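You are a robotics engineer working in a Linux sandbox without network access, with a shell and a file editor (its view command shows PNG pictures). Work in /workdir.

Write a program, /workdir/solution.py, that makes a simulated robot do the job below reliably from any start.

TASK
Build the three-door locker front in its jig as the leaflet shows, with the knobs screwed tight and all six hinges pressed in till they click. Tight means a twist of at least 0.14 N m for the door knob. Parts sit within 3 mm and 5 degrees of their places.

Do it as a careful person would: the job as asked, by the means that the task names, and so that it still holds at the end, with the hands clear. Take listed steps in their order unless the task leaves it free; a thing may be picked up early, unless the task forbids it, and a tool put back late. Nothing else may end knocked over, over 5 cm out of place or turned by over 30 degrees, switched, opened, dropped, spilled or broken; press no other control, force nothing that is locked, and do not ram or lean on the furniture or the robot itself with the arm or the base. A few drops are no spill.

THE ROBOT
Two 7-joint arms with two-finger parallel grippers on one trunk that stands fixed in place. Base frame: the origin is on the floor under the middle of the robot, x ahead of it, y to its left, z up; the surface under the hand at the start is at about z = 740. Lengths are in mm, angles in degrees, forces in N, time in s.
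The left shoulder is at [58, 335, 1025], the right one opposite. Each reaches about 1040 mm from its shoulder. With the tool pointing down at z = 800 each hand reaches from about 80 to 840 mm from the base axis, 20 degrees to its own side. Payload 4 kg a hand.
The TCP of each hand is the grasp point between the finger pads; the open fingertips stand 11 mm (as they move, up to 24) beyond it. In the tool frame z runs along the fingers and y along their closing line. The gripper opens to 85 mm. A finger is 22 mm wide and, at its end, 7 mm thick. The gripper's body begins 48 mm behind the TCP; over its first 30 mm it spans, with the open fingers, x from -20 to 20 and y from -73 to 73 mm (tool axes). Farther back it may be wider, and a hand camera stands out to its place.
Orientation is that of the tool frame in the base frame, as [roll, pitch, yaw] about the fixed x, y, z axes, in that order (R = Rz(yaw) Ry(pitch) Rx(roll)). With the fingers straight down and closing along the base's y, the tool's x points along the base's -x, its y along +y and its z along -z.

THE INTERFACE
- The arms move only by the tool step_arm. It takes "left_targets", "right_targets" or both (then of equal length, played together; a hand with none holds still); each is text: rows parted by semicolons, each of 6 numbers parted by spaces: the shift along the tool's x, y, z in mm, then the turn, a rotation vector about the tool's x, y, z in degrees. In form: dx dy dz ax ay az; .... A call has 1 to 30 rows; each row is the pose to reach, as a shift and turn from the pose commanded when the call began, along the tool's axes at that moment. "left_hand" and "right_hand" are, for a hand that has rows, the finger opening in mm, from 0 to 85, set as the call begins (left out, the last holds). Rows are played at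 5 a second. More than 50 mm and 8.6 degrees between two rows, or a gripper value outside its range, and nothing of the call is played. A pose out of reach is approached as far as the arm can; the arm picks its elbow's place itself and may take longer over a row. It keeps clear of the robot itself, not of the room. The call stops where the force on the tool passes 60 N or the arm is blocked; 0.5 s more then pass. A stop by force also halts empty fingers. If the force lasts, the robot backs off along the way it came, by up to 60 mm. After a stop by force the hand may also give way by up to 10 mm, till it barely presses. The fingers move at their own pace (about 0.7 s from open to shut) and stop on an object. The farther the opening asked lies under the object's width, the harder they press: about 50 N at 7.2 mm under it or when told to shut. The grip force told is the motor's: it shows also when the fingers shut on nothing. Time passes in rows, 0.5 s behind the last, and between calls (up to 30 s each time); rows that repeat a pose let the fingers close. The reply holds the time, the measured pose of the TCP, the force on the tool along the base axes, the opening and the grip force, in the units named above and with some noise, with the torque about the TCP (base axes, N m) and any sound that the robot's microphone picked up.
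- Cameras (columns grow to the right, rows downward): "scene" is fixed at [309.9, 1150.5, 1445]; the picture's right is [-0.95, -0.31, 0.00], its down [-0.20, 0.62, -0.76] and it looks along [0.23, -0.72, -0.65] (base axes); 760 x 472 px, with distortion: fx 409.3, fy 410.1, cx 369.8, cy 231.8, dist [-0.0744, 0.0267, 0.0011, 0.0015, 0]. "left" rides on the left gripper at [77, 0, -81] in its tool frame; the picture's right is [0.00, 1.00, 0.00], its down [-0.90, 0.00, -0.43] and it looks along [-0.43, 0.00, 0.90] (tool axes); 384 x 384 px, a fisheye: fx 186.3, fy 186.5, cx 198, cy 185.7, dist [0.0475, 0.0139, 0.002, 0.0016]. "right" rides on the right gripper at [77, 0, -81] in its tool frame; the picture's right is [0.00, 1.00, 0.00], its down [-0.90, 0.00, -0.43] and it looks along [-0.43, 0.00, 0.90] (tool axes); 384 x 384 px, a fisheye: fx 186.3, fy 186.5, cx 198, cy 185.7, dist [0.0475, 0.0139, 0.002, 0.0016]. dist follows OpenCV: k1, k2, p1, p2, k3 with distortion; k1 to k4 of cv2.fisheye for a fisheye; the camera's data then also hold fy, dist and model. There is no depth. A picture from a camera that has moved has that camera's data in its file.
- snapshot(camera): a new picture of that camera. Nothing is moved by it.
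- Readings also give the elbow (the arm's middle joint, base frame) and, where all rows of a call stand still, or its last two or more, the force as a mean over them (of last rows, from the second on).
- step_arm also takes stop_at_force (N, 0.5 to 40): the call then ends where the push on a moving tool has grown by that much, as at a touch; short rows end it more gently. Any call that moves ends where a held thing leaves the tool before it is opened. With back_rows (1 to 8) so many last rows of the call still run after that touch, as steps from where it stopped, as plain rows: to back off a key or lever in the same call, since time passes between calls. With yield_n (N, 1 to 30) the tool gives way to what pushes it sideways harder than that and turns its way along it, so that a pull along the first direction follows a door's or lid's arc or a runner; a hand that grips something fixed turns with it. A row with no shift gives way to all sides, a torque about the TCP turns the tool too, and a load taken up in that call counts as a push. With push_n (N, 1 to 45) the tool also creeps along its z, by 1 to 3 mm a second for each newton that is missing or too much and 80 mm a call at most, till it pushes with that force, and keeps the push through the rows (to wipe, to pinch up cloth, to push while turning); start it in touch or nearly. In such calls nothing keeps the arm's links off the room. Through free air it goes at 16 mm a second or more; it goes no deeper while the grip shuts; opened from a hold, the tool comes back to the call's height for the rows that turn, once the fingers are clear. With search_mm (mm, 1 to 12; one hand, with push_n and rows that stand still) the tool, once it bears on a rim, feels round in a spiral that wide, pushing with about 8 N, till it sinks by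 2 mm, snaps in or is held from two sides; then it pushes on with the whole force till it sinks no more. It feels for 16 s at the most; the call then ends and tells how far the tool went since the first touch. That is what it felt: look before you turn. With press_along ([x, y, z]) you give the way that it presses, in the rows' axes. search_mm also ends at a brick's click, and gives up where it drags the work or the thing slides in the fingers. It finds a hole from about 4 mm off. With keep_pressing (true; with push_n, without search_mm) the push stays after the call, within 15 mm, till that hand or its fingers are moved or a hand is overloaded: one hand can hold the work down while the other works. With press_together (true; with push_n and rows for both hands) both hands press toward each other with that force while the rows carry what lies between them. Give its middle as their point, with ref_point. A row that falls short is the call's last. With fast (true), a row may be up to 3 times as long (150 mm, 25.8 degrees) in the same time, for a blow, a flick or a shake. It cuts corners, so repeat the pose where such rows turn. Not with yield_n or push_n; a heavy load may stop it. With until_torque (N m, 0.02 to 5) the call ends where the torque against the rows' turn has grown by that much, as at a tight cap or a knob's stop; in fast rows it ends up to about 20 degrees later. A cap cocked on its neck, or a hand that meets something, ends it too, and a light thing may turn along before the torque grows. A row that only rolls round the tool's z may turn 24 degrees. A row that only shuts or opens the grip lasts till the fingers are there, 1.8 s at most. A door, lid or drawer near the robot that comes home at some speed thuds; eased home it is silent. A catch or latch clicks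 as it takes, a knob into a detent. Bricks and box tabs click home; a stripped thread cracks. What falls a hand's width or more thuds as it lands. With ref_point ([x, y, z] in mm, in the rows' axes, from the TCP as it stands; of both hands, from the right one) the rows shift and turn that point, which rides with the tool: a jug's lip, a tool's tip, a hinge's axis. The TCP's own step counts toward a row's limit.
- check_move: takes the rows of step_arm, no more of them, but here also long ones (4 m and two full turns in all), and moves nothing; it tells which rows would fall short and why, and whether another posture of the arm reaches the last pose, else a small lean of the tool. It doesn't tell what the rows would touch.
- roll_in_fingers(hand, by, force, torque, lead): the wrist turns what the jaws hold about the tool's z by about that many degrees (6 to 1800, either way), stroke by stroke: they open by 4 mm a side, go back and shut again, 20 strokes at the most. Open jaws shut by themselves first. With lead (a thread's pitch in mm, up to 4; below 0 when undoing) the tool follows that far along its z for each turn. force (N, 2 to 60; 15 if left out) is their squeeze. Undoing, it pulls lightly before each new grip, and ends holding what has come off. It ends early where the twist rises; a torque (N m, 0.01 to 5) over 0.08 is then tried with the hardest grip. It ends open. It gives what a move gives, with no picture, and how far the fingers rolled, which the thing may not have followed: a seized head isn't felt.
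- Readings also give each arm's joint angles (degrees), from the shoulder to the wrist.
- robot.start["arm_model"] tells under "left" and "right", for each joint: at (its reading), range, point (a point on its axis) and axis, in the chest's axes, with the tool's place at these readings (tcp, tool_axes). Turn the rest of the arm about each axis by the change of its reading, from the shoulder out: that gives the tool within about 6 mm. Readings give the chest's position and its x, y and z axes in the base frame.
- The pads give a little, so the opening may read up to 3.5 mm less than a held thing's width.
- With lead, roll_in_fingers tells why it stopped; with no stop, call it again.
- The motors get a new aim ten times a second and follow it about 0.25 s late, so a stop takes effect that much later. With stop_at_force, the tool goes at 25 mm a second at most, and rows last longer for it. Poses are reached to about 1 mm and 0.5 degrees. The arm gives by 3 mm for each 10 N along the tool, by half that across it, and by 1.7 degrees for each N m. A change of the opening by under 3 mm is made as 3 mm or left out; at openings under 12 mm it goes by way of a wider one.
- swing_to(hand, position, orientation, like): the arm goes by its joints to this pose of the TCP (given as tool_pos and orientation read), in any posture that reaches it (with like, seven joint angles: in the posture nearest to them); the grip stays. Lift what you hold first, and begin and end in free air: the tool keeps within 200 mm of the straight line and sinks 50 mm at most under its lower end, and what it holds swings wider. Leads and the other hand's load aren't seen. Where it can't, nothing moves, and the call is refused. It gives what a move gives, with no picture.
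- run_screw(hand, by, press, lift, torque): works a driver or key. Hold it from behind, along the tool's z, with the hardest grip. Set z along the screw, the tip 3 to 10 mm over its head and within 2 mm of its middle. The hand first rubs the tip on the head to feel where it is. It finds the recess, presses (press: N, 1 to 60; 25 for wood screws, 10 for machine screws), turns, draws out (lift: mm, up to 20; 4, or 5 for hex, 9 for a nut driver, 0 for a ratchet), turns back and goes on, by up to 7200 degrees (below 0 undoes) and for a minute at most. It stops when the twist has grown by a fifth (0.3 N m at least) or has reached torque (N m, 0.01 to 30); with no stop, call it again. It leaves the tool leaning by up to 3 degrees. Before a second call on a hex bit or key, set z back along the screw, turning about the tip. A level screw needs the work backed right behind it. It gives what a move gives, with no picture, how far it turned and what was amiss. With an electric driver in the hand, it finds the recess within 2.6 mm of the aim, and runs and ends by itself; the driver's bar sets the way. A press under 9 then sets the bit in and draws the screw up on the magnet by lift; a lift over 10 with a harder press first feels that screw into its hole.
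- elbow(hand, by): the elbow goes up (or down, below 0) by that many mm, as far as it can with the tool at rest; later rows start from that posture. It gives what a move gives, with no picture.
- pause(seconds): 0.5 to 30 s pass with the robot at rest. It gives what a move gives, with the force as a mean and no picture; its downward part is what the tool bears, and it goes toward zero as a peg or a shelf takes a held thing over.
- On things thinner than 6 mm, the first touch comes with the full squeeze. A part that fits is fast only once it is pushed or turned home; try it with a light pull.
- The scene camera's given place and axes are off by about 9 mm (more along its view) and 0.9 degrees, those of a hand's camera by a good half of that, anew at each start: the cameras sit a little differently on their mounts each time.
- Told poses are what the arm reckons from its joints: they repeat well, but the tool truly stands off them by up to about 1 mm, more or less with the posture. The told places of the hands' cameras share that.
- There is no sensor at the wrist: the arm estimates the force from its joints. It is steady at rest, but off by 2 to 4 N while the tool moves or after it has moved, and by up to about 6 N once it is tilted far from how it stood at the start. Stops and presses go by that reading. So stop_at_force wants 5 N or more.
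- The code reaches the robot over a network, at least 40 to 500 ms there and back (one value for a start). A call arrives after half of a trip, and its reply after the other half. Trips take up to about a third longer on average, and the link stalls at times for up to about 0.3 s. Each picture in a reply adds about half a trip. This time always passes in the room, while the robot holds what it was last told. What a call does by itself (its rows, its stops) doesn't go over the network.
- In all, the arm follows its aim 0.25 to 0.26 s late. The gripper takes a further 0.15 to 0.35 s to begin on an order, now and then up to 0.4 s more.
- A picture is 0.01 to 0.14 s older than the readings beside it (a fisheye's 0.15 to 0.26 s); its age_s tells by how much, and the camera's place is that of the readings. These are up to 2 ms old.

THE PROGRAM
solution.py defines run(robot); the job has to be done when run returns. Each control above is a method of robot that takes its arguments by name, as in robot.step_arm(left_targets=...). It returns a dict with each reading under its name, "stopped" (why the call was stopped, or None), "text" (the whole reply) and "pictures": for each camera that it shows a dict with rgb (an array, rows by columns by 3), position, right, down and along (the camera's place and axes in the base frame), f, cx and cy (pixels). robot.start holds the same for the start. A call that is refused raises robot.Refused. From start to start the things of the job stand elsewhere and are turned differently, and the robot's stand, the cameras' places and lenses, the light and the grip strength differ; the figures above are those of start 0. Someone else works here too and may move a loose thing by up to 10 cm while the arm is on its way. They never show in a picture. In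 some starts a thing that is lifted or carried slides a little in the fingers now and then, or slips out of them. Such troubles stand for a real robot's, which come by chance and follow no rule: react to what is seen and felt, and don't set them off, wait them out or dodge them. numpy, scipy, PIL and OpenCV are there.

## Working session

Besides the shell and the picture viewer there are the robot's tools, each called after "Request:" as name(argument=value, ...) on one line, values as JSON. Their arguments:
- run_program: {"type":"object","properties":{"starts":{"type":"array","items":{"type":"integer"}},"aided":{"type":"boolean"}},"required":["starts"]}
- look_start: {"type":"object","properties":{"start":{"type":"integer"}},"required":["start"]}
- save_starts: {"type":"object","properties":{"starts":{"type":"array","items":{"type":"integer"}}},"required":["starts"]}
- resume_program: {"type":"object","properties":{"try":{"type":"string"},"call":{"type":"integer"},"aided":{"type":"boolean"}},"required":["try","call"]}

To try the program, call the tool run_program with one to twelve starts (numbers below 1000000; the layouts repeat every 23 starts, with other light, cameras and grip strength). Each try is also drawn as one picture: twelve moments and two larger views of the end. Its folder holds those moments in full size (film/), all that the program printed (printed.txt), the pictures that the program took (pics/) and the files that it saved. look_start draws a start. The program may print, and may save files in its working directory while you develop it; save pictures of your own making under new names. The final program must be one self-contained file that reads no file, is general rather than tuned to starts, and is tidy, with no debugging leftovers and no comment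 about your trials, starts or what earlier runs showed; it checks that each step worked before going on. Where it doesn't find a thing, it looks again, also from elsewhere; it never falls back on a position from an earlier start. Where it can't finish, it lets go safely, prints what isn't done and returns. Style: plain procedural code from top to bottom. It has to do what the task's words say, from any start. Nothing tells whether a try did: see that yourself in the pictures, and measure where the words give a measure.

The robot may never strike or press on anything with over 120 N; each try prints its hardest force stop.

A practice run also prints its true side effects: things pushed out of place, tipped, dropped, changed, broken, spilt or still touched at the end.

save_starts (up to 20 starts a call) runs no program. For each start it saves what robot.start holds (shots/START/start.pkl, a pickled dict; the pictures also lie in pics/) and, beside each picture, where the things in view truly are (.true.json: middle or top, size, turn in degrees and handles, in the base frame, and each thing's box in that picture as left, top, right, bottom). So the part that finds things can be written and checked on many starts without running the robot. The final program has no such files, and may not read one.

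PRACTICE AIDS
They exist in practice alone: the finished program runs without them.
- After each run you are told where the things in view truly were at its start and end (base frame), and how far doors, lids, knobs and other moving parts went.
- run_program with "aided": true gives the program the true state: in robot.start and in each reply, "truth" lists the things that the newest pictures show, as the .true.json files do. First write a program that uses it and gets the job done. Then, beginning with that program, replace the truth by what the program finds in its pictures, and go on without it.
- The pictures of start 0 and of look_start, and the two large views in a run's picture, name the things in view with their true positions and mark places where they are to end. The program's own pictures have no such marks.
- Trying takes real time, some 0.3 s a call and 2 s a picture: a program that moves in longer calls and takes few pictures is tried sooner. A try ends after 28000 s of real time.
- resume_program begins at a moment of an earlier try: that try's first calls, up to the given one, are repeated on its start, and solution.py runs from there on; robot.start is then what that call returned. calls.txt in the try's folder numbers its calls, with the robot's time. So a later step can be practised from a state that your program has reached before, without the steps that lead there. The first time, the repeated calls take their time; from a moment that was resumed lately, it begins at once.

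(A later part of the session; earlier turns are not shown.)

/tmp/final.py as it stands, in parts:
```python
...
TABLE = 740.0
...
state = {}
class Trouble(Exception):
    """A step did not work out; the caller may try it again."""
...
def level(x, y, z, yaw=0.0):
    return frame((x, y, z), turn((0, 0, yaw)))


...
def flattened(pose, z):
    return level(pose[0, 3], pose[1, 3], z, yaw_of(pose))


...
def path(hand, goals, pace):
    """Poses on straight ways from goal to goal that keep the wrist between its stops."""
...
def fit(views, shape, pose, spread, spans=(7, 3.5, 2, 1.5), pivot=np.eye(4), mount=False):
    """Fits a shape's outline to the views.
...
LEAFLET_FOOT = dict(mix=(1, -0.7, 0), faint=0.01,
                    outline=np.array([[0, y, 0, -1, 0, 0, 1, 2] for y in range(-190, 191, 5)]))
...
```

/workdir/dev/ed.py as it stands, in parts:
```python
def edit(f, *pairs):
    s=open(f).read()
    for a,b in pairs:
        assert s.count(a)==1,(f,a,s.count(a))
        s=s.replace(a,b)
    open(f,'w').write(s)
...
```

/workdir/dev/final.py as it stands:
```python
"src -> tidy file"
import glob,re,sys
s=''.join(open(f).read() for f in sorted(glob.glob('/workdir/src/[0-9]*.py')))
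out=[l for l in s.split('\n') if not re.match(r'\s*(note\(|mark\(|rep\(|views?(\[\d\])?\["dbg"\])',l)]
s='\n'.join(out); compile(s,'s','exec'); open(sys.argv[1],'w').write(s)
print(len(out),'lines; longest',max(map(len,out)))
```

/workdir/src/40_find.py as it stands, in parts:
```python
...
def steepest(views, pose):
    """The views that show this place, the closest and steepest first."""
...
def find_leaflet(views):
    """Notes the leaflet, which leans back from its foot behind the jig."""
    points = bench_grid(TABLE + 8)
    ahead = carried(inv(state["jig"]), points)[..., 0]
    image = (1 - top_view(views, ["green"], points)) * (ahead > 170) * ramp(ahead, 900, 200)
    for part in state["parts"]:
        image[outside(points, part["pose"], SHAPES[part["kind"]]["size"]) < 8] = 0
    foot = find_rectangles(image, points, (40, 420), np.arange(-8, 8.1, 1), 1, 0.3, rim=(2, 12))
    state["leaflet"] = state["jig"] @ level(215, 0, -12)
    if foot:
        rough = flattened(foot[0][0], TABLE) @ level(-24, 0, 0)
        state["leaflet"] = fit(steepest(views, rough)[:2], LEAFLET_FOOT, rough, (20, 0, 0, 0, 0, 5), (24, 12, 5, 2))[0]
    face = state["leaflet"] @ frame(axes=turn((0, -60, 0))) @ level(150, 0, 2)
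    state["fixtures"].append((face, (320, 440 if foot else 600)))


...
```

```bash
cd /workdir/src; python3 - <<'E'
import sys; sys.path.insert(0,'../dev')
from ed import *
edit('40_find.py',('''    state["leaflet"] = state["jig"] @ level(215, 0, -12)
    if foot:
        rough = flattened(foot[0][0], TABLE) @ level(-24, 0, 0)
        state["leaflet"] = fit(steepest(views, rough)[:2], LEAFLET_FOOT, rough, (20, 0, 0, 0, 0, 5), (24, 12, 5, 2))[0]
''','''    if not foot:
        raise Trouble("the leaflet is not to be seen")
    rough = flattened(foot[0][0], TABLE) @ level(-24, 0, 0)
    state["leaflet"] = fit(steepest(views, rough)[:2], LEAFLET_FOOT, rough, (20, 0, 0, 0, 0, 5), (24, 12, 5, 2))[0]
'''),('(320, 440 if foot else 600)','(320, 440)'))
E
cd /workdir; cp -r src dev/src_029; python3 dev/final.py /workdir/solution.py; python3 dev/unused.py solution.py; wc solution.py; python3 -c "import solution"; sed -n 1,420p solution.py
```

```text
1737 lines; longest 120
unused global run
undefined set()
 1736 10656 81503 solution.py
"""Builds the three-door locker front: rails, stiles, doors, knobs, hinges.

Lengths are in mm and angles in degrees. A pose is a 4 x 4 matrix in the base frame. A part's
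frame lies in the middle of its top face, with z up and y along its length.
"""
from itertools import islice, product

import cv2
import numpy as np
from scipy.linalg import expm, logm
from scipy.ndimage import gaussian_filter1d, map_coordinates, spline_filter
from scipy.optimize import least_squares, linear_sum_assignment
from scipy.spatial.transform import Rotation

HANDS = ("left", "right")
SIDE = {"left": 1, "right": -1}
SHOULDER = {"left": np.array([58.0, 335, 1025]), "right": np.array([58.0, -335, 1025])}
UPPER_ARM, FOREARM, WRIST_TO_TCP = 421, 314, 310
REACH = (262, 729)                      # of the wrist from the shoulder
TABLE = 740.0
UP = np.array([0.0, 0, 1])

state = {}


class Trouble(Exception):
    """A step did not work out; the caller may try it again."""


# ------------------------------------------------------------------------------------ geometry

def turn(vector):
    return Rotation.from_rotvec(np.asarray(vector, float), degrees=True).as_matrix()


def frame(position=(0, 0, 0), axes=None):
    pose = np.eye(4)
    pose[:3, 3] = position
    if axes is not None:
        pose[:3, :3] = axes
    return pose


def level(x, y, z, yaw=0.0):
    return frame((x, y, z), turn((0, 0, yaw)))


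def inv(pose):
    return np.linalg.inv(pose)


def carried(pose, points):
    return np.asarray(points, float) @ pose[:3, :3].T + pose[:3, 3]


def shifted(pose, dx=0.0, dy=0.0, dz=0.0):
    return frame((dx, dy, dz)) @ pose


def nudged(pose, six):
    """The pose shifted and turned along its own axes."""
    return pose @ frame(six[:3], turn(six[3:6]))


def between(start, end):
    """The shift and turn that lead from one pose to another, along the first one's axes."""
    step = inv(start) @ end
    return np.r_[step[:3, 3], Rotation.from_matrix(step[:3, :3]).as_rotvec(degrees=True)]


def yaw_of(pose):
    return np.degrees(np.arctan2(pose[1, 0] - pose[0, 1], pose[0, 0] + pose[1, 1]))


def tilt_of(pose):
    return np.degrees(np.arccos(np.clip(pose[2, 2], -1, 1)))


def flattened(pose, z):
    return level(pose[0, 3], pose[1, 3], z, yaw_of(pose))


def gap(first, second):
    return float(np.hypot(*(first[:2, 3] - second[:2, 3])))


def heading(angle):
    return np.array([np.cos(np.radians(angle)), np.sin(np.radians(angle))])


def best_of(results):
    """Of pairs of a pose and its score, the one with the highest score."""
    return max(results, key=lambda result: result[1])


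def wrap(angle, period=360):
    return (angle + period / 2) % period - period / 2


# -------------------------------------------------------------------------------------- motion

FINGERS_DOWN = np.diag([-1.0, 1, -1])


def tool_pose(position, yaw, pitch=0.0, roll=0.0):
    """At yaw 0 the camera is on the robot's side; pitch points the fingers to the camera's side."""
    return frame(position, turn((0, 0, yaw)) @ turn((roll, pitch, 0)) @ FINGERS_DOWN)


def wrist_from_shoulder(hand, pose):
    return pose[:3, 3] - WRIST_TO_TCP * pose[:3, 2] - SHOULDER[hand]


def wrist_twist(hand, pose, near=180):
    """The wrist's twist, which runs from 0 to 360 between its stops, and the yaw that goes with it."""
    arm = wrist_from_shoulder(hand, pose)
    bearing = np.degrees(np.arctan2(arm[1], arm[0]))
    twist = near + wrap(SIDE[hand] * (yaw_of(pose[:3, :3] @ FINGERS_DOWN) - bearing) - near)
    return twist, bearing + SIDE[hand] * twist


def tool_angles(hand, pose, near=180):
    yaw = wrist_twist(hand, pose, near)[1]
    roll, pitch, _ = Rotation.from_matrix(turn((0, 0, -yaw)) @ pose[:3, :3] @ FINGERS_DOWN).as_rotvec(degrees=True)
    return np.array([yaw, pitch, roll])


def wrist_bend(hand, pose):
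    """How far the tool is bent down from the forearm's line, with the elbow up."""
    arm = wrist_from_shoulder(hand, pose)
    span, outward = np.linalg.norm(arm), arm[:2] / np.hypot(*arm[:2])
    at_wrist = np.arccos(np.clip((span ** 2 + FOREARM ** 2 - UPPER_ARM ** 2) / (2 * span * FOREARM), -1, 1))
    return np.degrees(np.arcsin(arm[2] / span) - at_wrist - np.arctan2(pose[2, 2], pose[:2, 2] @ outward))


def reaches(hand, pose, spare=0):
    arm = wrist_from_shoulder(hand, pose)
    return (REACH[0] + spare <= np.linalg.norm(arm) <= REACH[1] - spare and arm[0] > 60
            and 4 < wrist_bend(hand, pose) < 112 and abs(wrist_twist(hand, pose)[0] - 180) <= 155 - spare)


def within_reach(hand, pose):
    """The pose, shifted level toward or away from the shoulder as far as the reach demands.

    It also keeps the upper arm from standing upright, where the shoulder would flip over.
    """
    arm = wrist_from_shoulder(hand, pose)
    near, far = np.sqrt(np.maximum(np.square((REACH[0] + 1, REACH[1] - 1)) - arm[2] ** 2, 1))
    near = max(near, np.sqrt(max(FOREARM ** 2 - (UPPER_ARM - arm[2]) ** 2, 0)) + 30)
    radius = np.hypot(*arm[:2])
    return shifted(pose, *(arm[:2] * (np.clip(radius, near, far) / radius - 1)))


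def tip_length(opening):
    """How far the fingertips stand beyond the TCP."""
    return float(np.interp(opening, (0, 15, 30, 45, 60, 72, 85), (24.3, 24.3, 23.5, 21.9, 19, 15.7, 11)))


def order(control, **arguments):
    try:
        reply = getattr(state["robot"], control)(**arguments)
    except state["robot"].Refused as refusal:
        raise Trouble(f"{control} was refused: {refusal}")
    if "left_tool_pos" in reply:
        state["reading"] = reply
    state["heard"] += "".join(line for line in reply["text"].splitlines() if line.startswith("heard"))
    return reply


def read(hand, name):
    return np.array(state["reading"][f"{hand}_{name}"], float)


def tool(hand):
    axes = Rotation.from_euler("xyz", read(hand, "orientation"), degrees=True).as_matrix()
    return frame(read(hand, "tool_pos"), axes)


def play(hand, poses, opening=None, **options):
    """Runs through the poses, which count from where the tool is now. Returns the reply."""
    start = tool(hand)
    options[f"{hand}_targets"] = ";".join(" ".join(f"{v:.3f}" for v in between(start, p)) for p in poses)
    if opening is not None:
        options[f"{hand}_hand"] = float(np.clip(opening, 0, 85))
    return order("step_arm", **options)


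def path(hand, goals, pace):
    """Poses on straight ways from goal to goal that keep the wrist between its stops."""
    poses, start = [], tool(hand)
    angles = tool_angles(hand, start, 180 - read(hand, "joint angles")[6])
    for goal in goals:
        span, swing = goal[:3, 3] - start[:3, 3], tool_angles(hand, goal) - angles
        count = int(max(1, np.ceil(np.linalg.norm(span) / pace), np.ceil(np.linalg.norm(swing) / min(8, pace / 4))))
        poses += [within_reach(hand, tool_pose(start[:3, 3] + share * span, *(angles + share * swing)))
                  for share in np.arange(1, count) / count] + [goal]
        start, angles = goal, angles + swing
    return poses


def move(hand, *goals, opening=None, pace=40, hold=0, within=4.0):
    """Goes through free air by way of the goals; raises Trouble if the tool does not get there."""
    poses, corrections = path(hand, goals, pace) + [goals[-1]] * hold, 2
    while poses:
        count = len(poses) if len(poses) <= 30 else 24
        turned = [np.linalg.norm(between(tool(hand), p)[3:]) > 165 for p in poses[:count]]
        count = turned.index(True) if any(turned) else count
        stopped = play(hand, poses[:count], opening)["stopped"]
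        aim, poses, opening = poses[count - 1], poses[count:], None
        miss = between(tool(hand), aim)
        miss = max(np.linalg.norm(miss[:3]), 2.5 * np.linalg.norm(miss[3:]))
        if stopped or miss > (45 if corrections else 6):
            raise Trouble(f"the {hand} hand did not get where it was sent ({stopped or 'out of reach'})")
        if corrections and miss > (6 if poses else within):
            poses, corrections = path(hand, [aim], pace) + [aim] + poses, corrections - 1


def set_fingers(hand, opening):
    play(hand, [tool(hand)], opening)


def feel(hand, goal, force=7, pace=3.0):
    """Goes slowly straight to the goal. Returns whether a touch ended the move."""
    start = tool(hand)
    step = between(start, goal)
    count = int(np.clip(np.ceil(np.linalg.norm(step[:3]) / pace), 1, 30))
    rows = [nudged(start, step * k / count) for k in range(1, count + 1)]
    return bool(play(hand, rows, stop_at_force=force)["stopped"])


def push(hand, force, rows, **options):
    """Presses straight down while the tool runs through the rows."""
    return play(hand, rows, push_n=force, press_along=[float(v) for v in -tool(hand)[2, :3]], **options)


# ------------------------------------------------------------------------------------- cameras

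CAMERA_MOUNT = frame((77, 0, -81), np.array([[0, -0.9026, -0.4305], [1, 0, 0], [0, -0.4305, 0.9026]]))


def box_points(x, y, z, step):
    sides = [np.linspace(a, b, int(np.ceil(abs(b - a) / step)) + 1) for a, b in (x, y, z)]
    return np.stack(np.meshgrid(*sides), -1).reshape(-1, 3)


def gripper_boxes(opening):
    """Finger pads, finger links and palm, as ranges along the tool's axes."""
    tip, half = tip_length(opening), opening / 2
    boxes = [((-38, 38), (-42, 42), (-140, -52))]
    for s in (1, -1):
        boxes.append(((-11, 11), (s * half, s * (half + 8)), (tip - 36, tip)))
        boxes.append(((-15, 15), (s * max(half - 6, 0), s * (half + 31)), (tip - 58, tip - 36)))
        boxes.append(((-20, 20), (0, s * (52 + half / 2)), (-78, tip - 58)))
    return boxes


def camera_of(view, offset=None):
    """The camera's pose, from the tool's pose and the calibrated offset of its mount."""
    return nudged(view["tool"] @ CAMERA_MOUNT, state["mount"][view["hand"]] if offset is None else offset)


def pixels(view, points, camera=None):
    q = carried(inv(camera_of(view) if camera is None else camera), points)
    radius = np.maximum(np.hypot(q[..., 0], q[..., 1]), 1e-9)
    angle = np.arctan2(radius, q[..., 2])
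    scale = angle * np.polyval(np.r_[view["dist"][3::-1], 1], angle * angle) / radius
    return np.stack([view["cx"] + view["f"] * q[..., 0] * scale, view["cy"] + view["fy"] * q[..., 1] * scale], -1)


def clear_pixels(view):
    """Mask of the pixels that show the scene rather than the lens rim, the gripper or its load."""
    calibrated = state["mount"][view["hand"]].any()
    if view.get("masked") != (calibrated, len(view["hidden"])):
        mask = np.zeros(view["rgb"].shape[:2], np.uint8)
        cv2.circle(mask, (int(view["cx"]), int(view["cy"])), int(view["f"] * 1.12), 1, -1)
        for points in view["hidden"]:
            outline = cv2.convexHull(pixels(view, points).astype(np.float32))
            cv2.fillConvexPoly(mask, outline.round().astype(np.int32), 0)
        margin = np.ones((5, 5) if calibrated else (31, 31), np.uint8)
        view.update(mask=cv2.erode(mask, margin, borderValue=0), masked=(calibrated, len(view["hidden"])))
    return view["mask"]


def picture(hand):
    """A picture from the hand's camera. The hand must have stood still for two rows."""
    view = dict(order("snapshot", camera=hand)["pictures"][hand])
    hidden = [carried(tool(hand), box_points(*box, 12)) for box in gripper_boxes(float(read(hand, "width")))]
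    view.update(hand=hand, tool=tool(hand), hidden=hidden)
    return view


def log_colours(view):
    logs = np.log(cv2.GaussianBlur(view["rgb"].astype(np.float32), (0, 0), 0.7) + 2)
    cast = state["cast"][view["hand"]]
    return logs[..., 0] - logs[..., 1] - cast[0], logs[..., 1] - logs[..., 2] - cast[1], logs[..., 1]


def ground_light(view):
    """The logarithm of the bench's brightness in this picture."""
    if "ground" not in view:
        red, yellow, light = log_colours(view)
        plain = (clear_pixels(view) > 0) & (yellow > 0.06) & (yellow < 0.36) & (light > 3.7)
        ground = np.r_[light[plain & (red < -0.07)], light[plain & (red > 0.13) & (light < 5.05)] + 0.22]
        view["ground"] = np.median(ground) if len(ground) > 1500 else 4.7
    return view["ground"]


def balance_white(views):
    """Takes out a camera's colour cast, by the green of the bench."""
    red, yellow, light = np.concatenate([np.array(log_colours(view))[:, clear_pixels(view) > 0] for view in views], 1)
    green = (red < -0.05) & (yellow > 0) & (yellow < 0.4) & (light > 3.7)
    if green.sum() > 3000:
        state["cast"][views[0]["hand"]] += (np.median(red[green]) + 0.19, np.median(yellow[green]) - 0.2)


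def exposure(view):
    return np.exp(1.6 * (ground_light(view) - 4.7))


def ramp(value, low, high):
    return np.clip((value - low) / (high - low), 0, 1)


def colour_maps(view):
    """Per pixel, from 0 to 1: how well it passes for bench, jig, door, pine or a black part."""
    if "maps" not in view:
        red, yellow, light = log_colours(view)
        light = light - ground_light(view)
        orange = ramp(yellow, 0.38, 0.5) * ramp(red, 0.12, 0.22) * ramp(light, -0.7, -0.4)
        dim = ramp(light, -0.9, -0.7) * ramp(light, 0.5, 0.35)
        neutral = ramp(red, -0.13, -0.07) * ramp(red + yellow + np.minimum(light + 0.85, 0) / 2, 0.37, 0.3)
        view["maps"] = {
            "green": ramp(red, 0, -0.06) * dim,
            "brown": ramp(red, 0.05, 0.11) * dim * (1 - orange),
            "orange": orange,
            "pale": ramp(light, 0.2, 0.4) * ramp(red, -0.09, -0.04) * ramp(yellow, 0.5, 0.4),
            "black": np.float32(ramp(light, -0.25, -0.5) * neutral),
        }
    return view["maps"]


def grid_points(area, z, cell):
    xs, ys = np.arange(area[0], area[1], cell), np.arange(area[2], area[3], cell)
    return np.stack(np.broadcast_arrays(xs[:, None], ys[None, :], z), -1)


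def sample(image, where):
    where = where.astype(np.float32)
    return cv2.remap(image.astype(np.float32), where[..., 0], where[..., 1], cv2.INTER_LINEAR)


def top_view(views, colours, points):
    """Colour maps added up on a level grid, each place taken from the steepest views of it."""
    total, weights = 0, 1e-12
    for view in views:
        where = pixels(view, points)
        ray = camera_of(view)[:3, 3] - points
        distance = np.linalg.norm(ray, axis=-1)
        weight = (sample(clear_pixels(view), where) > 0.99) * (ray[..., 2] / distance) ** 16 * (300 / distance) ** 3
        total = total + weight * sample(sum(colour_maps(view)[colour] for colour in colours), where)
        weights = weights + weight
    return np.minimum(total / weights, 1).astype(np.float32)


def rectangle_kernel(size, yaw, cell, rim):
    """Weights that average a turned rectangle and take off the average of a rim around it."""
    half = int(np.hypot(size[0] / 2 + rim[1], size[1] / 2 + rim[1]) / cell) + 1
    x, y = np.meshgrid(*[np.arange(-half, half + 1) * cell] * 2, indexing="ij")
    c, s = heading(yaw)
    out_x, out_y = abs(c * x + s * y) - size[0] / 2, abs(c * y - s * x) - size[1] / 2
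    inside = np.maximum(out_x, out_y) < -1
    sides = (out_x > rim[0]) & (out_x < rim[1]) & (out_y < 0)
    ends = (out_y > rim[0]) & (out_y < rim[1]) & (out_x < 0)
    return (inside / inside.sum() - 0.6 * sides / sides.sum() - 0.4 * ends / ends.sum()).astype(np.float32)


def find_rectangles(image, points, size, yaws, count, least, rim=(3, 13)):
    """Poses and scores of the best separate rectangles of this size in a top view."""
    cell = points[1, 0, 0] - points[0, 0, 0]
    best, best_yaw = np.full(image.shape, -1.0), np.zeros(image.shape)
    for yaw in yaws:
        score = cv2.filter2D(image, -1, rectangle_kernel(size, yaw, cell, rim), borderType=cv2.BORDER_CONSTANT)
        best_yaw[score > best] = yaw
        best = np.maximum(best, score)
    found = []
    while len(found) < count and best.max() > least:
        at = np.unravel_index(np.argmax(best), best.shape)
        pose = level(*points[at], best_yaw[at])
        found.append((pose, best[at]))
        local = carried(inv(pose), points)
        best[(abs(local[..., 0]) < size[0] * 0.9) & (abs(local[..., 1]) < size[1] * 0.8)] = -1
    return found


# -------------------------------------------------------------------------------- edge fitting
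# An outline is an array of rows: a point on an edge, the edge's outward normal, +1 if the inside
# is the brighter side or -1 if it is the darker one, and a group (along y, along x, or round).

def straight_edge(start, end, sign=1):
    """The outside lies to the right of the way from start to end."""
    start, end = np.array(start, float), np.array(end, float)
    length = np.linalg.norm(end - start)
    dx, dy = (end - start) / length
    places = np.linspace(2, length - 2, max(int(length / 3), 4))
    return np.array([[start[0] + s * dx, start[1] + s * dy, 0, dy, -dx, 0, sign, round(abs(dx))] for s in places])


def box_edges(x, y, sign=1):
    corners = [(x[0], y[0]), (x[1], y[0]), (x[1], y[1]), (x[0], y[1])]
    return np.vstack([straight_edge(corners[k], corners[(k + 1) % 4], sign) for k in range(4)])


def round_edges(centres, radius, sign, count=12):
    normals = heading(np.arange(count) * 360 / count).T
    return np.array([[x + radius * a, y + radius * b, 0, a, b, 0, sign, 2] for x, y in centres for a, b in normals])


def edges_toward(outline, eye):
    """Leaves out the straight edges whose side face the eye sees, as their place is ambiguous."""
    return outline[(outline[:, 7] == 2) | (((outline[:, :3] - eye) * outline[:, 3:6]).sum(1) > -3)]
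```

Request:
run_program(starts=[462,464,472,477,466,460,461,463,465,467,468])

```text
start 462: the program ran to its end; ended at 1785 s after 589 calls; force stops 0; side effects: none; picture: runs/029_start462/film.png
truly, at the start (base frame, mm): plain rail middle [366.0, 325.0, 749.0], turned -90.0 degrees; drilled rail middle [436.0, 331.0, 749.0], turned -88.0 degrees; stile middle [890.0, 757.0, 749.0], turned -13.0 degrees; stile middle [764.0, 468.0, 749.0], turned 4.0 degrees; stile middle [753.0, 194.0, 749.0], turned 4.0 degrees; stile middle [815.0, -112.0, 749.0], turned -174.0 degrees; locker door middle [430.0, 788.0, 777.0], turned -88.0 degrees; locker door middle [620.0, 788.0, 777.0], turned -93.0 degrees; locker door middle [590.0, -168.0, 777.0], turned -88.0 degrees; door knob middle [746.0, -82.0, 753.0], turned -105.0 degrees; door knob middle [723.0, -167.0, 753.0], turned -94.0 degrees; door knob middle [717.0, -273.0, 753.0], turned -101.0 degrees; knock-in hinge middle [375.0, -106.0, 755.0], turned -90.0 degrees; knock-in hinge middle [375.0, -168.0, 755.0], turned -90.0 degrees; knock-in hinge middle [375.0, -230.0, 755.0], turned -90.0 degrees; knock-in hinge middle [449.0, -106.0, 755.0], turned -90.0 degrees
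truly, at the end (base frame, mm): plain rail middle [507.0, 310.0, 758.0], turned -90.0 degrees; drilled rail middle [693.0, 310.0, 758.0], turned -90.0 degrees; stile middle [600.0, 604.0, 758.0], turned -90.0 degrees; stile middle [599.0, 408.0, 758.0], turned 90.0 degrees; stile middle [600.0, 212.0, 758.0], turned 90.0 degrees; stile middle [600.0, 16.0, 758.0], turned 90.0 degrees; locker door middle [601.0, 310.0, 763.0], turned -90.0 degrees; locker door middle [601.0, 506.0, 763.0], turned -90.0 degrees; locker door middle [600.0, 114.0, 763.0], turned -90.0 degrees; door knob middle [555.0, 506.0, 780.0], turned -104.0 degrees; door knob middle [555.0, 310.0, 780.0], turned -92.0 degrees; door knob middle [554.0, 114.0, 780.0], turned -100.0 degrees; knock-in hinge middle [675.0, 458.0, 768.0], turned -89.0 degrees; knock-in hinge middle [675.0, 358.0, 768.0], turned -91.0 degrees; knock-in hinge middle [675.0, 554.0, 768.0], turned -90.0 degrees
Setback: a stile is not where it was.
The locker front is built.

start 464: the program ran to its end; ended at 1621 s after 518 calls; force stops 0; side effects: none; picture: runs/029_start464/film.png
truly, at the start (base frame, mm): plain rail middle [343.0, 185.0, 749.0], turned -91.0 degrees; drilled rail middle [427.0, 146.0, 749.0], turned -87.0 degrees; stile middle [904.0, 558.0, 749.0], turned -65.0 degrees; stile middle [764.0, 330.0, 749.0], turned 12.0 degrees; stile middle [762.0, -21.0, 749.0], turned 0.0 degrees; stile middle [916.0, -260.0, 749.0], turned -123.0 degrees; locker door middle [430.0, 638.0, 777.0], turned -88.0 degrees; locker door middle [620.0, 638.0, 777.0], turned -93.0 degrees; locker door middle [590.0, -318.0, 777.0], turned -88.0 degrees; door knob middle [758.0, -177.0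, 753.0], turned -100.0 degrees; door knob middle [726.0, -261.0, 753.0], turned 96.0 degrees; door knob middle [768.0, -325.0, 753.0], turned 6.0 degrees; knock-in hinge middle [375.0, -256.0, 755.0], turned -90.0 degrees; knock-in hinge middle [375.0, -318.0, 755.0], turned -90.0 degrees; knock-in hinge middle [375.0, -380.0, 755.0], turned -90.0 degrees; knock-in hinge middle [449.0, -256.0, 755.0], turned -90.0 degrees
truly, at the end (base frame, mm): plain rail middle [507.0, 161.0, 758.0], turned -90.0 degrees; drilled rail middle [693.0, 160.0, 758.0], turned -90.0 degrees; stile middle [599.0, -134.0, 758.0], turned -90.0 degrees; stile middle [599.0, 455.0, 758.0], turned 90.0 degrees; stile middle [600.0, 259.0, 758.0], turned -90.0 degrees; stile middle [600.0, 62.0, 758.0], turned -90.0 degrees; locker door middle [600.0, 356.0, 763.0], turned -90.0 degrees; locker door middle [600.0, 160.0, 763.0], turned -90.0 degrees; locker door middle [600.0, -36.0, 763.0], turned -90.0 degrees; door knob middle [554.0, 160.0, 780.0], turned -100.0 degrees; door knob middle [554.0, -36.0, 780.0], turned 96.0 degrees; door knob middle [554.0, 356.0, 780.0], turned 6.0 degrees; knock-in hinge middle [675.0, 404.0, 768.0], turned -90.0 degrees; knock-in hinge middle [675.0, 308.0, 768.0], turned -89.0 degrees; knock-in hinge middle [675.0, 12.0, 768.0], turned -90.0 degrees; knock-in hinge middle [675.0, 208.0, 768.0], turned -89.0 degrees
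The locker front is built.

start 472: the program ran to its end; ended at 1692 s after 593 calls; force stops 0; side effects: none; picture: runs/029_start472/film.png
truly, at the start (base frame, mm): plain rail middle [284.0, 121.0, 749.0], turned -90.0 degrees; drilled rail middle [382.0, 144.0, 749.0], turned -91.0 degrees; stile middle [754.0, 565.0, 749.0], turned 180.0 degrees; stile middle [720.0, 303.0, 749.0], turned 5.0 degrees; stile middle [714.0, 27.0, 749.0], turned 1.0 degrees; stile middle [811.0, -171.0, 749.0], turned 103.0 degrees; locker door middle [380.0, 638.0, 777.0], turned -88.0 degrees; locker door middle [570.0, 638.0, 777.0], turned -93.0 degrees; locker door middle [540.0, -318.0, 777.0], turned -88.0 degrees; door knob middle [649.0, -218.0, 753.0], turned -91.0 degrees; door knob middle [652.0, -292.0, 753.0], turned -60.0 degrees; door knob middle [749.0, -396.0, 753.0], turned -109.0 degrees; knock-in hinge middle [325.0, -256.0, 755.0], turned -90.0 degrees; knock-in hinge middle [325.0, -318.0, 755.0], turned -90.0 degrees; knock-in hinge middle [325.0, -380.0, 755.0], turned -90.0 degrees; knock-in hinge middle [399.0, -256.0, 755.0], turned -90.0 degrees
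truly, at the end (base frame, mm): plain rail middle [457.0, 160.0, 758.0], turned -90.0 degrees; drilled rail middle [643.0, 160.0, 758.0], turned -90.0 degrees; stile middle [550.0, 455.0, 758.0], turned 90.0 degrees; stile middle [551.0, 258.0, 758.0], turned 90.0 degrees; stile middle [550.0, 62.0, 758.0], turned 90.0 degrees; stile middle [550.0, -134.0, 758.0], turned 90.0 degrees; locker door middle [550.0, 357.0, 763.0], turned -90.0 degrees; locker door middle [550.0, 160.0, 763.0], turned -90.0 degrees; locker door middle [551.0, -36.0, 763.0], turned -90.0 degrees; door knob middle [504.0, 357.0, 780.0], turned -89.0 degrees; door knob middle [505.0, -36.0, 780.0], turned -59.0 degrees; door knob middle [504.0, 160.0, 780.0], turned -108.0 degrees; knock-in hinge middle [625.0, 404.0, 768.0], turned -89.0 degrees; knock-in hinge middle [625.0, 308.0, 768.0], turned -90.0 degrees; knock-in hinge middle [625.0, 12.0, 768.0], turned -89.0 degrees; knock-in hinge middle [625.0, 208.0, 768.0], turned -90.0 degrees
Setback: a hinge slipped out of the fingers.
Setback: no hinge is within reach of a grip.
Setback: no hinge is within reach of a grip.
Setback: no hinge is within reach of a grip.
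Setback: no hinge is within reach of a grip.
Setback: no hinge is within reach of a grip.
Setback: no hinge is within reach of a grip.
Setback: no hinge is within reach of a grip.
Setback: no hinge is within reach of a grip.
Setback: no hinge is within reach of a grip.
Setback: no hinge is within reach of a grip.
Setback: no hinge is within reach of a grip.
Stopped: 1 of the 6 hinges could not be fitted. Not done: hinges.

start 477: the program ran to its end; ended at 685 s after 377 calls; force stops 0; side effects: none; picture: runs/029_start477/film.png
truly, at the start (base frame, mm): plain rail middle [419.0, 185.0, 749.0], turned -90.0 degrees; drilled rail middle [491.0, 120.0, 749.0], turned -88.0 degrees; stile middle [890.0, 539.0, 749.0], turned -74.0 degrees; stile middle [855.0, 335.0, 749.0], turned -2.0 degrees; stile middle [973.0, -185.0, 749.0], turned -8.0 degrees; stile middle [845.0, -199.0, 749.0], turned 13.0 degrees; locker door middle [480.0, 638.0, 777.0], turned -88.0 degrees; locker door middle [670.0, 638.0, 777.0], turned -93.0 degrees; locker door middle [640.0, -318.0, 777.0], turned -88.0 degrees; door knob middle [750.0, -245.0, 753.0], turned 21.0 degrees; door knob middle [766.0, -324.0, 753.0], turned -94.0 degrees; door knob middle [734.0, -434.0, 753.0], turned -86.0 degrees; knock-in hinge middle [425.0, -256.0, 755.0], turned -90.0 degrees; knock-in hinge middle [425.0, -318.0, 755.0], turned -90.0 degrees; knock-in hinge middle [425.0, -380.0, 755.0], turned -90.0 degrees; knock-in hinge middle [499.0, -256.0, 755.0], turned -90.0 degrees
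truly, at the end (base frame, mm): plain rail middle [557.0, 161.0, 758.0], turned -90.0 degrees; drilled rail middle [743.0, 160.0, 758.0], turned -90.0 degrees; stile middle [650.0, 455.0, 758.0], turned -90.0 degrees; stile middle [650.0, 258.0, 758.0], turned 90.0 degrees; stile middle [917.0, -141.0, 749.0], turned -14.0 degrees; stile middle [650.0, 62.0, 758.0], turned 90.0 degrees; locker door middle [480.0, 638.0, 777.0], turned -88.0 degrees; locker door middle [670.0, 638.0, 777.0], turned -93.0 degrees; locker door middle [640.0, -318.0, 777.0], turned -88.0 degrees; door knob middle [750.0, -245.0, 753.0], turned 21.0 degrees; door knob middle [757.0, -323.0, 753.0], turned -92.0 degrees; door knob middle [734.0, -434.0, 753.0], turned -86.0 degrees; knock-in hinge middle [425.0, -256.0, 755.0], turned -90.0 degrees; knock-in hinge middle [425.0, -318.0, 755.0], turned -90.0 degrees; knock-in hinge middle [425.0, -380.0, 755.0], turned -90.0 degrees; knock-in hinge middle [499.0, -256.0, 755.0], turned -90.0 degrees
Setback: no stile is within reach of a grip.
Setback: no stile is within reach of a grip.
Setback: no stile is within reach of a grip.
Setback: no stile is within reach of a grip.
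Setback: no stile is within reach of a grip.
Setback: no stile is within reach of a grip.
Setback: no stile is within reach of a grip.
Setback: no stile is within reach of a grip.
Setback: no stile is within reach of a grip.
Setback: no stile is within reach of a grip.
Setback: no stile is within reach of a grip.
Setback: no stile is within reach of a grip.
Setback: no stile is within reach of a grip.
Setback: no stile is within reach of a grip.
Setback: no stile is within reach of a grip.
Setback: no stile is within reach of a grip.
Setback: no stile is within reach of a grip.
Setback: no stile is within reach of a grip.
Setback: no stile is within reach of a grip.
Stopped: 1 of the 4 stiles could not be fitted. Not done: stiles, doors, knobs, hinges.

start 466: the program ran to its end; ended at 1665 s after 522 calls; force stops 0; side effects: none; picture: runs/029_start466/film.png
truly, at the start (base frame, mm): plain rail middle [335.0, 394.0, 749.0], turned -90.0 degrees; drilled rail middle [402.0, 367.0, 749.0], turned -88.0 degrees; stile middle [751.0, 864.0, 749.0], turned -32.0 degrees; stile middle [765.0, 511.0, 749.0], turned -7.0 degrees; stile middle [764.0, 216.0, 749.0], turned 14.0 degrees; stile middle [927.0, -3.0, 749.0], turned -69.0 degrees; locker door middle [430.0, 838.0, 777.0], turned -88.0 degrees; locker door middle [620.0, 838.0, 777.0], turned -93.0 degrees; locker door middle [590.0, -118.0, 777.0], turned -88.0 degrees; door knob middle [774.0, -86.0, 753.0], turned -113.0 degrees; door knob middle [720.0, -39.0, 753.0], turned -86.0 degrees; door knob middle [598.0, -240.0, 753.0], turned -97.0 degrees; knock-in hinge middle [375.0, -56.0, 755.0], turned -90.0 degrees; knock-in hinge middle [375.0, -118.0, 755.0], turned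 -90.0 degrees; knock-in hinge middle [375.0, -180.0, 755.0], turned -90.0 degrees; knock-in hinge middle [449.0, -56.0, 755.0], turned -90.0 degrees
truly, at the end (base frame, mm): plain rail middle [506.0, 361.0, 758.0], turned -90.0 degrees; drilled rail middle [693.0, 360.0, 758.0], turned -90.0 degrees; stile middle [600.0, 655.0, 758.0], turned -90.0 degrees; stile middle [599.0, 458.0, 758.0], turned -90.0 degrees; stile middle [600.0, 262.0, 758.0], turned 90.0 degrees; stile middle [599.0, 66.0, 758.0], turned -90.0 degrees; locker door middle [600.0, 556.0, 763.0], turned -90.0 degrees; locker door middle [600.0, 360.0, 763.0], turned -90.0 degrees; locker door middle [600.0, 165.0, 763.0], turned -90.0 degrees; door knob middle [554.0, 556.0, 780.0], turned -112.0 degrees; door knob middle [554.0, 360.0, 780.0], turned -85.0 degrees; door knob middle [554.0, 165.0, 780.0], turned -97.0 degrees; knock-in hinge middle [675.0, 604.0, 768.0], turned -91.0 degrees; knock-in hinge middle [675.0, 508.0, 768.0], turned -89.0 degrees; knock-in hinge middle [675.0, 408.0, 768.0], turned -91.0 degrees; knock-in hinge middle [675.0, 312.0, 768.0], turned -90.0 degrees
The locker front is built.

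start 460: the program ran to its end; ended at 1555 s after 534 calls; force stops 0; side effects: none; picture: runs/029_start460/film.png
truly, at the start (base frame, mm): plain rail middle [321.0, 298.0, 749.0], turned -90.0 degrees; drilled rail middle [397.0, 233.0, 749.0], turned -90.0 degrees; stile middle [732.0, 708.0, 749.0], turned -174.0 degrees; stile middle [711.0, 468.0, 749.0], turned 10.0 degrees; stile middle [720.0, 168.0, 749.0], turned -18.0 degrees; stile middle [886.0, -20.0, 749.0], turned 89.0 degrees; locker door middle [380.0, 738.0, 777.0], turned -88.0 degrees; locker door middle [570.0, 738.0, 777.0], turned -93.0 degrees; locker door middle [540.0, -218.0, 777.0], turned -88.0 degrees; door knob middle [766.0, -160.0, 753.0], turned -52.0 degrees; door knob middle [762.0, -97.0, 753.0], turned -121.0 degrees; door knob middle [662.0, -323.0, 753.0], turned -86.0 degrees; knock-in hinge middle [325.0, -156.0, 755.0], turned -90.0 degrees; knock-in hinge middle [325.0, -218.0, 755.0], turned -90.0 degrees; knock-in hinge middle [325.0, -280.0, 755.0], turned -90.0 degrees; knock-in hinge middle [399.0, -156.0, 755.0], turned -90.0 degrees
truly, at the end (base frame, mm): plain rail middle [456.0, 261.0, 758.0], turned -90.0 degrees; drilled rail middle [643.0, 261.0, 758.0], turned -90.0 degrees; stile middle [551.0, -34.0, 758.0], turned 90.0 degrees; stile middle [550.0, 555.0, 758.0], turned -90.0 degrees; stile middle [551.0, 359.0, 758.0], turned -90.0 degrees; stile middle [551.0, 162.0, 758.0], turned 90.0 degrees; locker door middle [550.0, 261.0, 763.0], turned -90.0 degrees; locker door middle [550.0, 457.0, 763.0], turned -90.0 degrees; locker door middle [551.0, 64.0, 763.0], turned -90.0 degrees; door knob middle [504.0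, 456.0, 780.0], turned -57.0 degrees; door knob middle [504.0, 261.0, 780.0], turned -121.0 degrees; door knob middle [505.0, 64.0, 780.0], turned -85.0 degrees; knock-in hinge middle [625.0, 409.0, 768.0], turned -89.0 degrees; knock-in hinge middle [625.0, 505.0, 768.0], turned -90.0 degrees; knock-in hinge middle [625.0, 309.0, 768.0], turned -90.0 degrees; knock-in hinge middle [625.0, 213.0, 768.0], turned -89.0 degrees
Setback: the fingers missed a knob.
The locker front is built.

start 461: the program ran to its end; ended at 1511 s after 526 calls; force stops 0; side effects: none; picture: runs/029_start461/film.png
truly, at the start (base frame, mm): plain rail middle [264.0, 342.0, 749.0], turned -90.0 degrees; drilled rail middle [326.0, 288.0, 749.0], turned -89.0 degrees; stile middle [715.0, 807.0, 749.0], turned 129.0 degrees; stile middle [653.0, 456.0, 749.0], turned -3.0 degrees; stile middle [666.0, 129.0, 749.0], turned -6.0 degrees; stile middle [766.0, -146.0, 749.0], turned -5.0 degrees; locker door middle [330.0, 788.0, 777.0], turned -88.0 degrees; locker door middle [520.0, 788.0, 777.0], turned -93.0 degrees; locker door middle [490.0, -168.0, 777.0], turned -88.0 degrees; door knob middle [687.0, -128.0, 753.0], turned -57.0 degrees; door knob middle [607.0, -154.0, 753.0], turned -78.0 degrees; door knob middle [661.0, -233.0, 753.0], turned -122.0 degrees; knock-in hinge middle [275.0, -106.0, 755.0], turned -90.0 degrees; knock-in hinge middle [275.0, -168.0, 755.0], turned -90.0 degrees; knock-in hinge middle [275.0, -230.0, 755.0], turned -90.0 degrees; knock-in hinge middle [349.0, -106.0, 755.0], turned -90.0 degrees
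truly, at the end (base frame, mm): plain rail middle [406.0, 310.0, 758.0], turned -90.0 degrees; drilled rail middle [593.0, 311.0, 758.0], turned -90.0 degrees; stile middle [499.0, 605.0, 758.0], turned 90.0 degrees; stile middle [500.0, 408.0, 758.0], turned -90.0 degrees; stile middle [500.0, 212.0, 758.0], turned -90.0 degrees; stile middle [499.0, 16.0, 758.0], turned -90.0 degrees; locker door middle [500.0, 310.0, 763.0], turned -90.0 degrees; locker door middle [500.0, 506.0, 763.0], turned -90.0 degrees; locker door middle [500.0, 114.0, 763.0], turned -90.0 degrees; door knob middle [454.0, 506.0, 780.0], turned -56.0 degrees; door knob middle [454.0, 114.0, 780.0], turned -78.0 degrees; door knob middle [454.0, 310.0, 780.0], turned -120.0 degrees; knock-in hinge middle [575.0, 359.0, 768.0], turned -90.0 degrees; knock-in hinge middle [575.0, 459.0, 768.0], turned -89.0 degrees; knock-in hinge middle [575.0, 555.0, 768.0], turned -90.0 degrees; knock-in hinge middle [575.0, 263.0, 768.0], turned -91.0 degrees
The locker front is built.

start 463: the program ran to its end; ended at 1647 s after 523 calls; force stops 0; side effects: none; picture: runs/029_start463/film.png
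truly, at the start (base frame, mm): plain rail middle [300.0, 289.0, 749.0], turned -92.0 degrees; drilled rail middle [376.0, 223.0, 749.0], turned 92.0 degrees; stile middle [806.0, 653.0, 749.0], turned -35.0 degrees; stile middle [716.0, 390.0, 749.0], turned 3.0 degrees; stile middle [706.0, 149.0, 749.0], turned 3.0 degrees; stile middle [817.0, -200.0, 749.0], turned -10.0 degrees; locker door middle [380.0, 738.0, 777.0], turned -88.0 degrees; locker door middle [570.0, 738.0, 777.0], turned -93.0 degrees; locker door middle [540.0, -218.0, 777.0], turned -88.0 degrees; door knob middle [704.0, -50.0, 753.0], turned -106.0 degrees; door knob middle [681.0, -223.0, 753.0], turned -163.0 degrees; door knob middle [713.0, -152.0, 753.0], turned -94.0 degrees; knock-in hinge middle [325.0, -156.0, 755.0], turned -90.0 degrees; knock-in hinge middle [325.0, -218.0, 755.0], turned -90.0 degrees; knock-in hinge middle [325.0, -280.0, 755.0], turned -90.0 degrees; knock-in hinge middle [399.0, -156.0, 755.0], turned -90.0 degrees
truly, at the end (base frame, mm): plain rail middle [456.0, 261.0, 758.0], turned -90.0 degrees; drilled rail middle [643.0, 261.0, 758.0], turned -90.0 degrees; stile middle [550.0, 555.0, 758.0], turned -90.0 degrees; stile middle [550.0, 358.0, 758.0], turned 90.0 degrees; stile middle [549.0, -34.0, 758.0], turned 90.0 degrees; stile middle [551.0, 163.0, 758.0], turned -90.0 degrees; locker door middle [550.0, 261.0, 763.0], turned -90.0 degrees; locker door middle [550.0, 457.0, 763.0], turned -90.0 degrees; locker door middle [551.0, 65.0, 763.0], turned -90.0 degrees; door knob middle [504.0, 456.0, 780.0], turned -106.0 degrees; door knob middle [505.0, 64.0, 780.0], turned -162.0 degrees; door knob middle [504.0, 261.0, 780.0], turned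 -94.0 degrees; knock-in hinge middle [625.0, 409.0, 768.0], turned -89.0 degrees; knock-in hinge middle [625.0, 505.0, 768.0], turned -91.0 degrees; knock-in hinge middle [625.0, 309.0, 768.0], turned -90.0 degrees; knock-in hinge middle [625.0, 213.0, 768.0], turned -90.0 degrees
The locker front is built.

start 465: the program ran to its end; ended at 2266 s after 844 calls; force stops 0; side effects: none; picture: runs/029_start465/film.png
truly, at the start (base frame, mm): plain rail middle [256.0, 182.0, 749.0], turned -90.0 degrees; drilled rail middle [324.0, 229.0, 749.0], turned -91.0 degrees; stile middle [757.0, 574.0, 749.0], turned -140.0 degrees; stile middle [674.0, 334.0, 749.0], turned -2.0 degrees; stile middle [678.0, 82.0, 749.0], turned 2.0 degrees; stile middle [741.0, -144.0, 749.0], turned -85.0 degrees; locker door middle [330.0, 688.0, 777.0], turned -88.0 degrees; locker door middle [520.0, 688.0, 777.0], turned -93.0 degrees; locker door middle [490.0, -268.0, 777.0], turned -88.0 degrees; door knob middle [695.0, -222.0, 753.0], turned -75.0 degrees; door knob middle [611.0, -219.0, 753.0], turned -78.0 degrees; door knob middle [631.0, -358.0, 753.0], turned -109.0 degrees; knock-in hinge middle [275.0, -206.0, 755.0], turned -90.0 degrees; knock-in hinge middle [275.0, -268.0, 755.0], turned -90.0 degrees; knock-in hinge middle [275.0, -330.0, 755.0], turned -90.0 degrees; knock-in hinge middle [349.0, -206.0, 755.0], turned -90.0 degrees
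truly, at the end (base frame, mm): plain rail middle [407.0, 211.0, 758.0], turned -90.0 degrees; drilled rail middle [593.0, 210.0, 758.0], turned -90.0 degrees; stile middle [500.0, 504.0, 758.0], turned -90.0 degrees; stile middle [499.0, 308.0, 758.0], turned -90.0 degrees; stile middle [500.0, 112.0, 758.0], turned -90.0 degrees; stile middle [499.0, -84.0, 758.0], turned -90.0 degrees; locker door middle [500.0, 210.0, 763.0], turned -90.0 degrees; locker door middle [500.0, 406.0, 763.0], turned -90.0 degrees; locker door middle [500.0, 14.0, 763.0], turned -90.0 degrees; door knob middle [454.0, 210.0, 780.0], turned -74.0 degrees; door knob middle [454.0, 406.0, 780.0], turned -60.0 degrees; door knob middle [454.0, 14.0, 780.0], turned -109.0 degrees; knock-in hinge middle [575.0, 454.0, 768.0], turned -89.0 degrees; knock-in hinge middle [575.0, 358.0, 768.0], turned -91.0 degrees; knock-in hinge middle [575.0, 258.0, 768.0], turned -89.0 degrees; knock-in hinge middle [575.0, 162.0, 768.0], turned -90.0 degrees
Setback: a stile does not lie flush in its place.
Setback: a stile did not come up with the fingers.
Setback: a stile did not come up with the fingers.
Setback: no loose stile is to be seen.
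Setback: the fingers missed a knob.
Setback: a hinge does not sit in the fingers as it should.
Setback: the left hand did not get where it was sent (stopped in row 1 (left hand): the held thing left the tool; the commanded pose is now the measured one).
Setback: the left hand did not get where it was sent (stopped in row 8 (left hand): the held thing left the tool; the commanded pose is now the measured one).
The locker front is built.

start 467: the program ran to its end; ended at 1668 s after 559 calls; force stops 0; side effects: none; picture: runs/029_start467/film.png
truly, at the start (base frame, mm): plain rail middle [358.0, 260.0, 749.0], turned -90.0 degrees; drilled rail middle [438.0, 273.0, 749.0], turned 92.0 degrees; stile middle [816.0, 641.0, 749.0], turned 21.0 degrees; stile middle [753.0, 399.0, 749.0], turned -179.0 degrees; stile middle [747.0, 60.0, 749.0], turned 0.0 degrees; stile middle [838.0, -189.0, 749.0], turned 35.0 degrees; locker door middle [430.0, 738.0, 777.0], turned -88.0 degrees; locker door middle [620.0, 738.0, 777.0], turned -93.0 degrees; locker door middle [590.0, -218.0, 777.0], turned -88.0 degrees; door knob middle [707.0, -148.0, 753.0], turned -89.0 degrees; door knob middle [719.0, -213.0, 753.0], turned -92.0 degrees; door knob middle [710.0, -310.0, 753.0], turned -66.0 degrees; knock-in hinge middle [375.0, -156.0, 755.0], turned -90.0 degrees; knock-in hinge middle [375.0, -218.0, 755.0], turned -90.0 degrees; knock-in hinge middle [375.0, -280.0, 755.0], turned -90.0 degrees; knock-in hinge middle [449.0, -156.0, 755.0], turned -90.0 degrees
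truly, at the end (base frame, mm): plain rail middle [506.0, 261.0, 758.0], turned -90.0 degrees; drilled rail middle [693.0, 260.0, 758.0], turned -90.0 degrees; stile middle [599.0, 555.0, 758.0], turned -90.0 degrees; stile middle [600.0, 358.0, 758.0], turned 90.0 degrees; stile middle [600.0, -34.0, 758.0], turned -90.0 degrees; stile middle [600.0, 162.0, 758.0], turned 90.0 degrees; locker door middle [600.0, 261.0, 763.0], turned -90.0 degrees; locker door middle [600.0, 456.0, 763.0], turned -90.0 degrees; locker door middle [600.0, 65.0, 763.0], turned -90.0 degrees; door knob middle [554.0, 456.0, 780.0], turned -89.0 degrees; door knob middle [554.0, 261.0, 780.0], turned -92.0 degrees; door knob middle [554.0, 65.0, 780.0], turned -64.0 degrees; knock-in hinge middle [675.0, 308.0, 768.0], turned -91.0 degrees; knock-in hinge middle [675.0, 408.0, 768.0], turned -90.0 degrees; knock-in hinge middle [675.0, 504.0, 768.0], turned -90.0 degrees; knock-in hinge middle [675.0, 212.0, 768.0], turned -90.0 degrees
Setback: the fingers missed a stile.
The locker front is built.

start 468: the program ran to its end; ended at 1652 s after 561 calls; force stops 0; side effects: none; picture: runs/029_start468/film.png
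truly, at the start (base frame, mm): plain rail middle [302.0, 331.0, 749.0], turned 87.0 degrees; drilled rail middle [398.0, 309.0, 749.0], turned -90.0 degrees; stile middle [792.0, 738.0, 749.0], turned 19.0 degrees; stile middle [705.0, 454.0, 749.0], turned 6.0 degrees; stile middle [726.0, 210.0, 749.0], turned -3.0 degrees; stile middle [773.0, -134.0, 749.0], turned 29.0 degrees; locker door middle [380.0, 788.0, 777.0], turned -88.0 degrees; locker door middle [570.0, 788.0, 777.0], turned -93.0 degrees; locker door middle [540.0, -168.0, 777.0], turned -88.0 degrees; door knob middle [660.0, -85.0, 753.0], turned 72.0 degrees; door knob middle [656.0, -157.0, 753.0], turned -144.0 degrees; door knob middle [669.0, -274.0, 753.0], turned -113.0 degrees; knock-in hinge middle [325.0, -106.0, 755.0], turned -90.0 degrees; knock-in hinge middle [325.0, -168.0, 755.0], turned -90.0 degrees; knock-in hinge middle [325.0, -230.0, 755.0], turned -90.0 degrees; knock-in hinge middle [399.0, -106.0, 755.0], turned -90.0 degrees
truly, at the end (base frame, mm): plain rail middle [457.0, 310.0, 758.0], turned 90.0 degrees; drilled rail middle [643.0, 310.0, 758.0], turned -90.0 degrees; stile middle [550.0, 605.0, 758.0], turned -90.0 degrees; stile middle [549.0, 408.0, 758.0], turned 90.0 degrees; stile middle [549.0, 212.0, 758.0], turned 90.0 degrees; stile middle [550.0, 16.0, 758.0], turned 90.0 degrees; locker door middle [550.0, 310.0, 763.0], turned -90.0 degrees; locker door middle [550.0, 507.0, 763.0], turned -90.0 degrees; locker door middle [550.0, 114.0, 763.0], turned -90.0 degrees; door knob middle [504.0, 507.0, 780.0], turned -143.0 degrees; door knob middle [504.0, 310.0, 780.0], turned -111.0 degrees; knock-in hinge middle [625.0, 458.0, 768.0], turned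 -90.0 degrees; knock-in hinge middle [625.0, 358.0, 768.0], turned -90.0 degrees; knock-in hinge middle [625.0, 554.0, 768.0], turned -91.0 degrees; knock-in hinge middle [625.0, 262.0, 768.0], turned -90.0 degrees; knock-in hinge middle [625.0, 162.0, 768.0], turned -90.0 degrees
Setback: the fingers met something at a stile.
The locker front is built.
```

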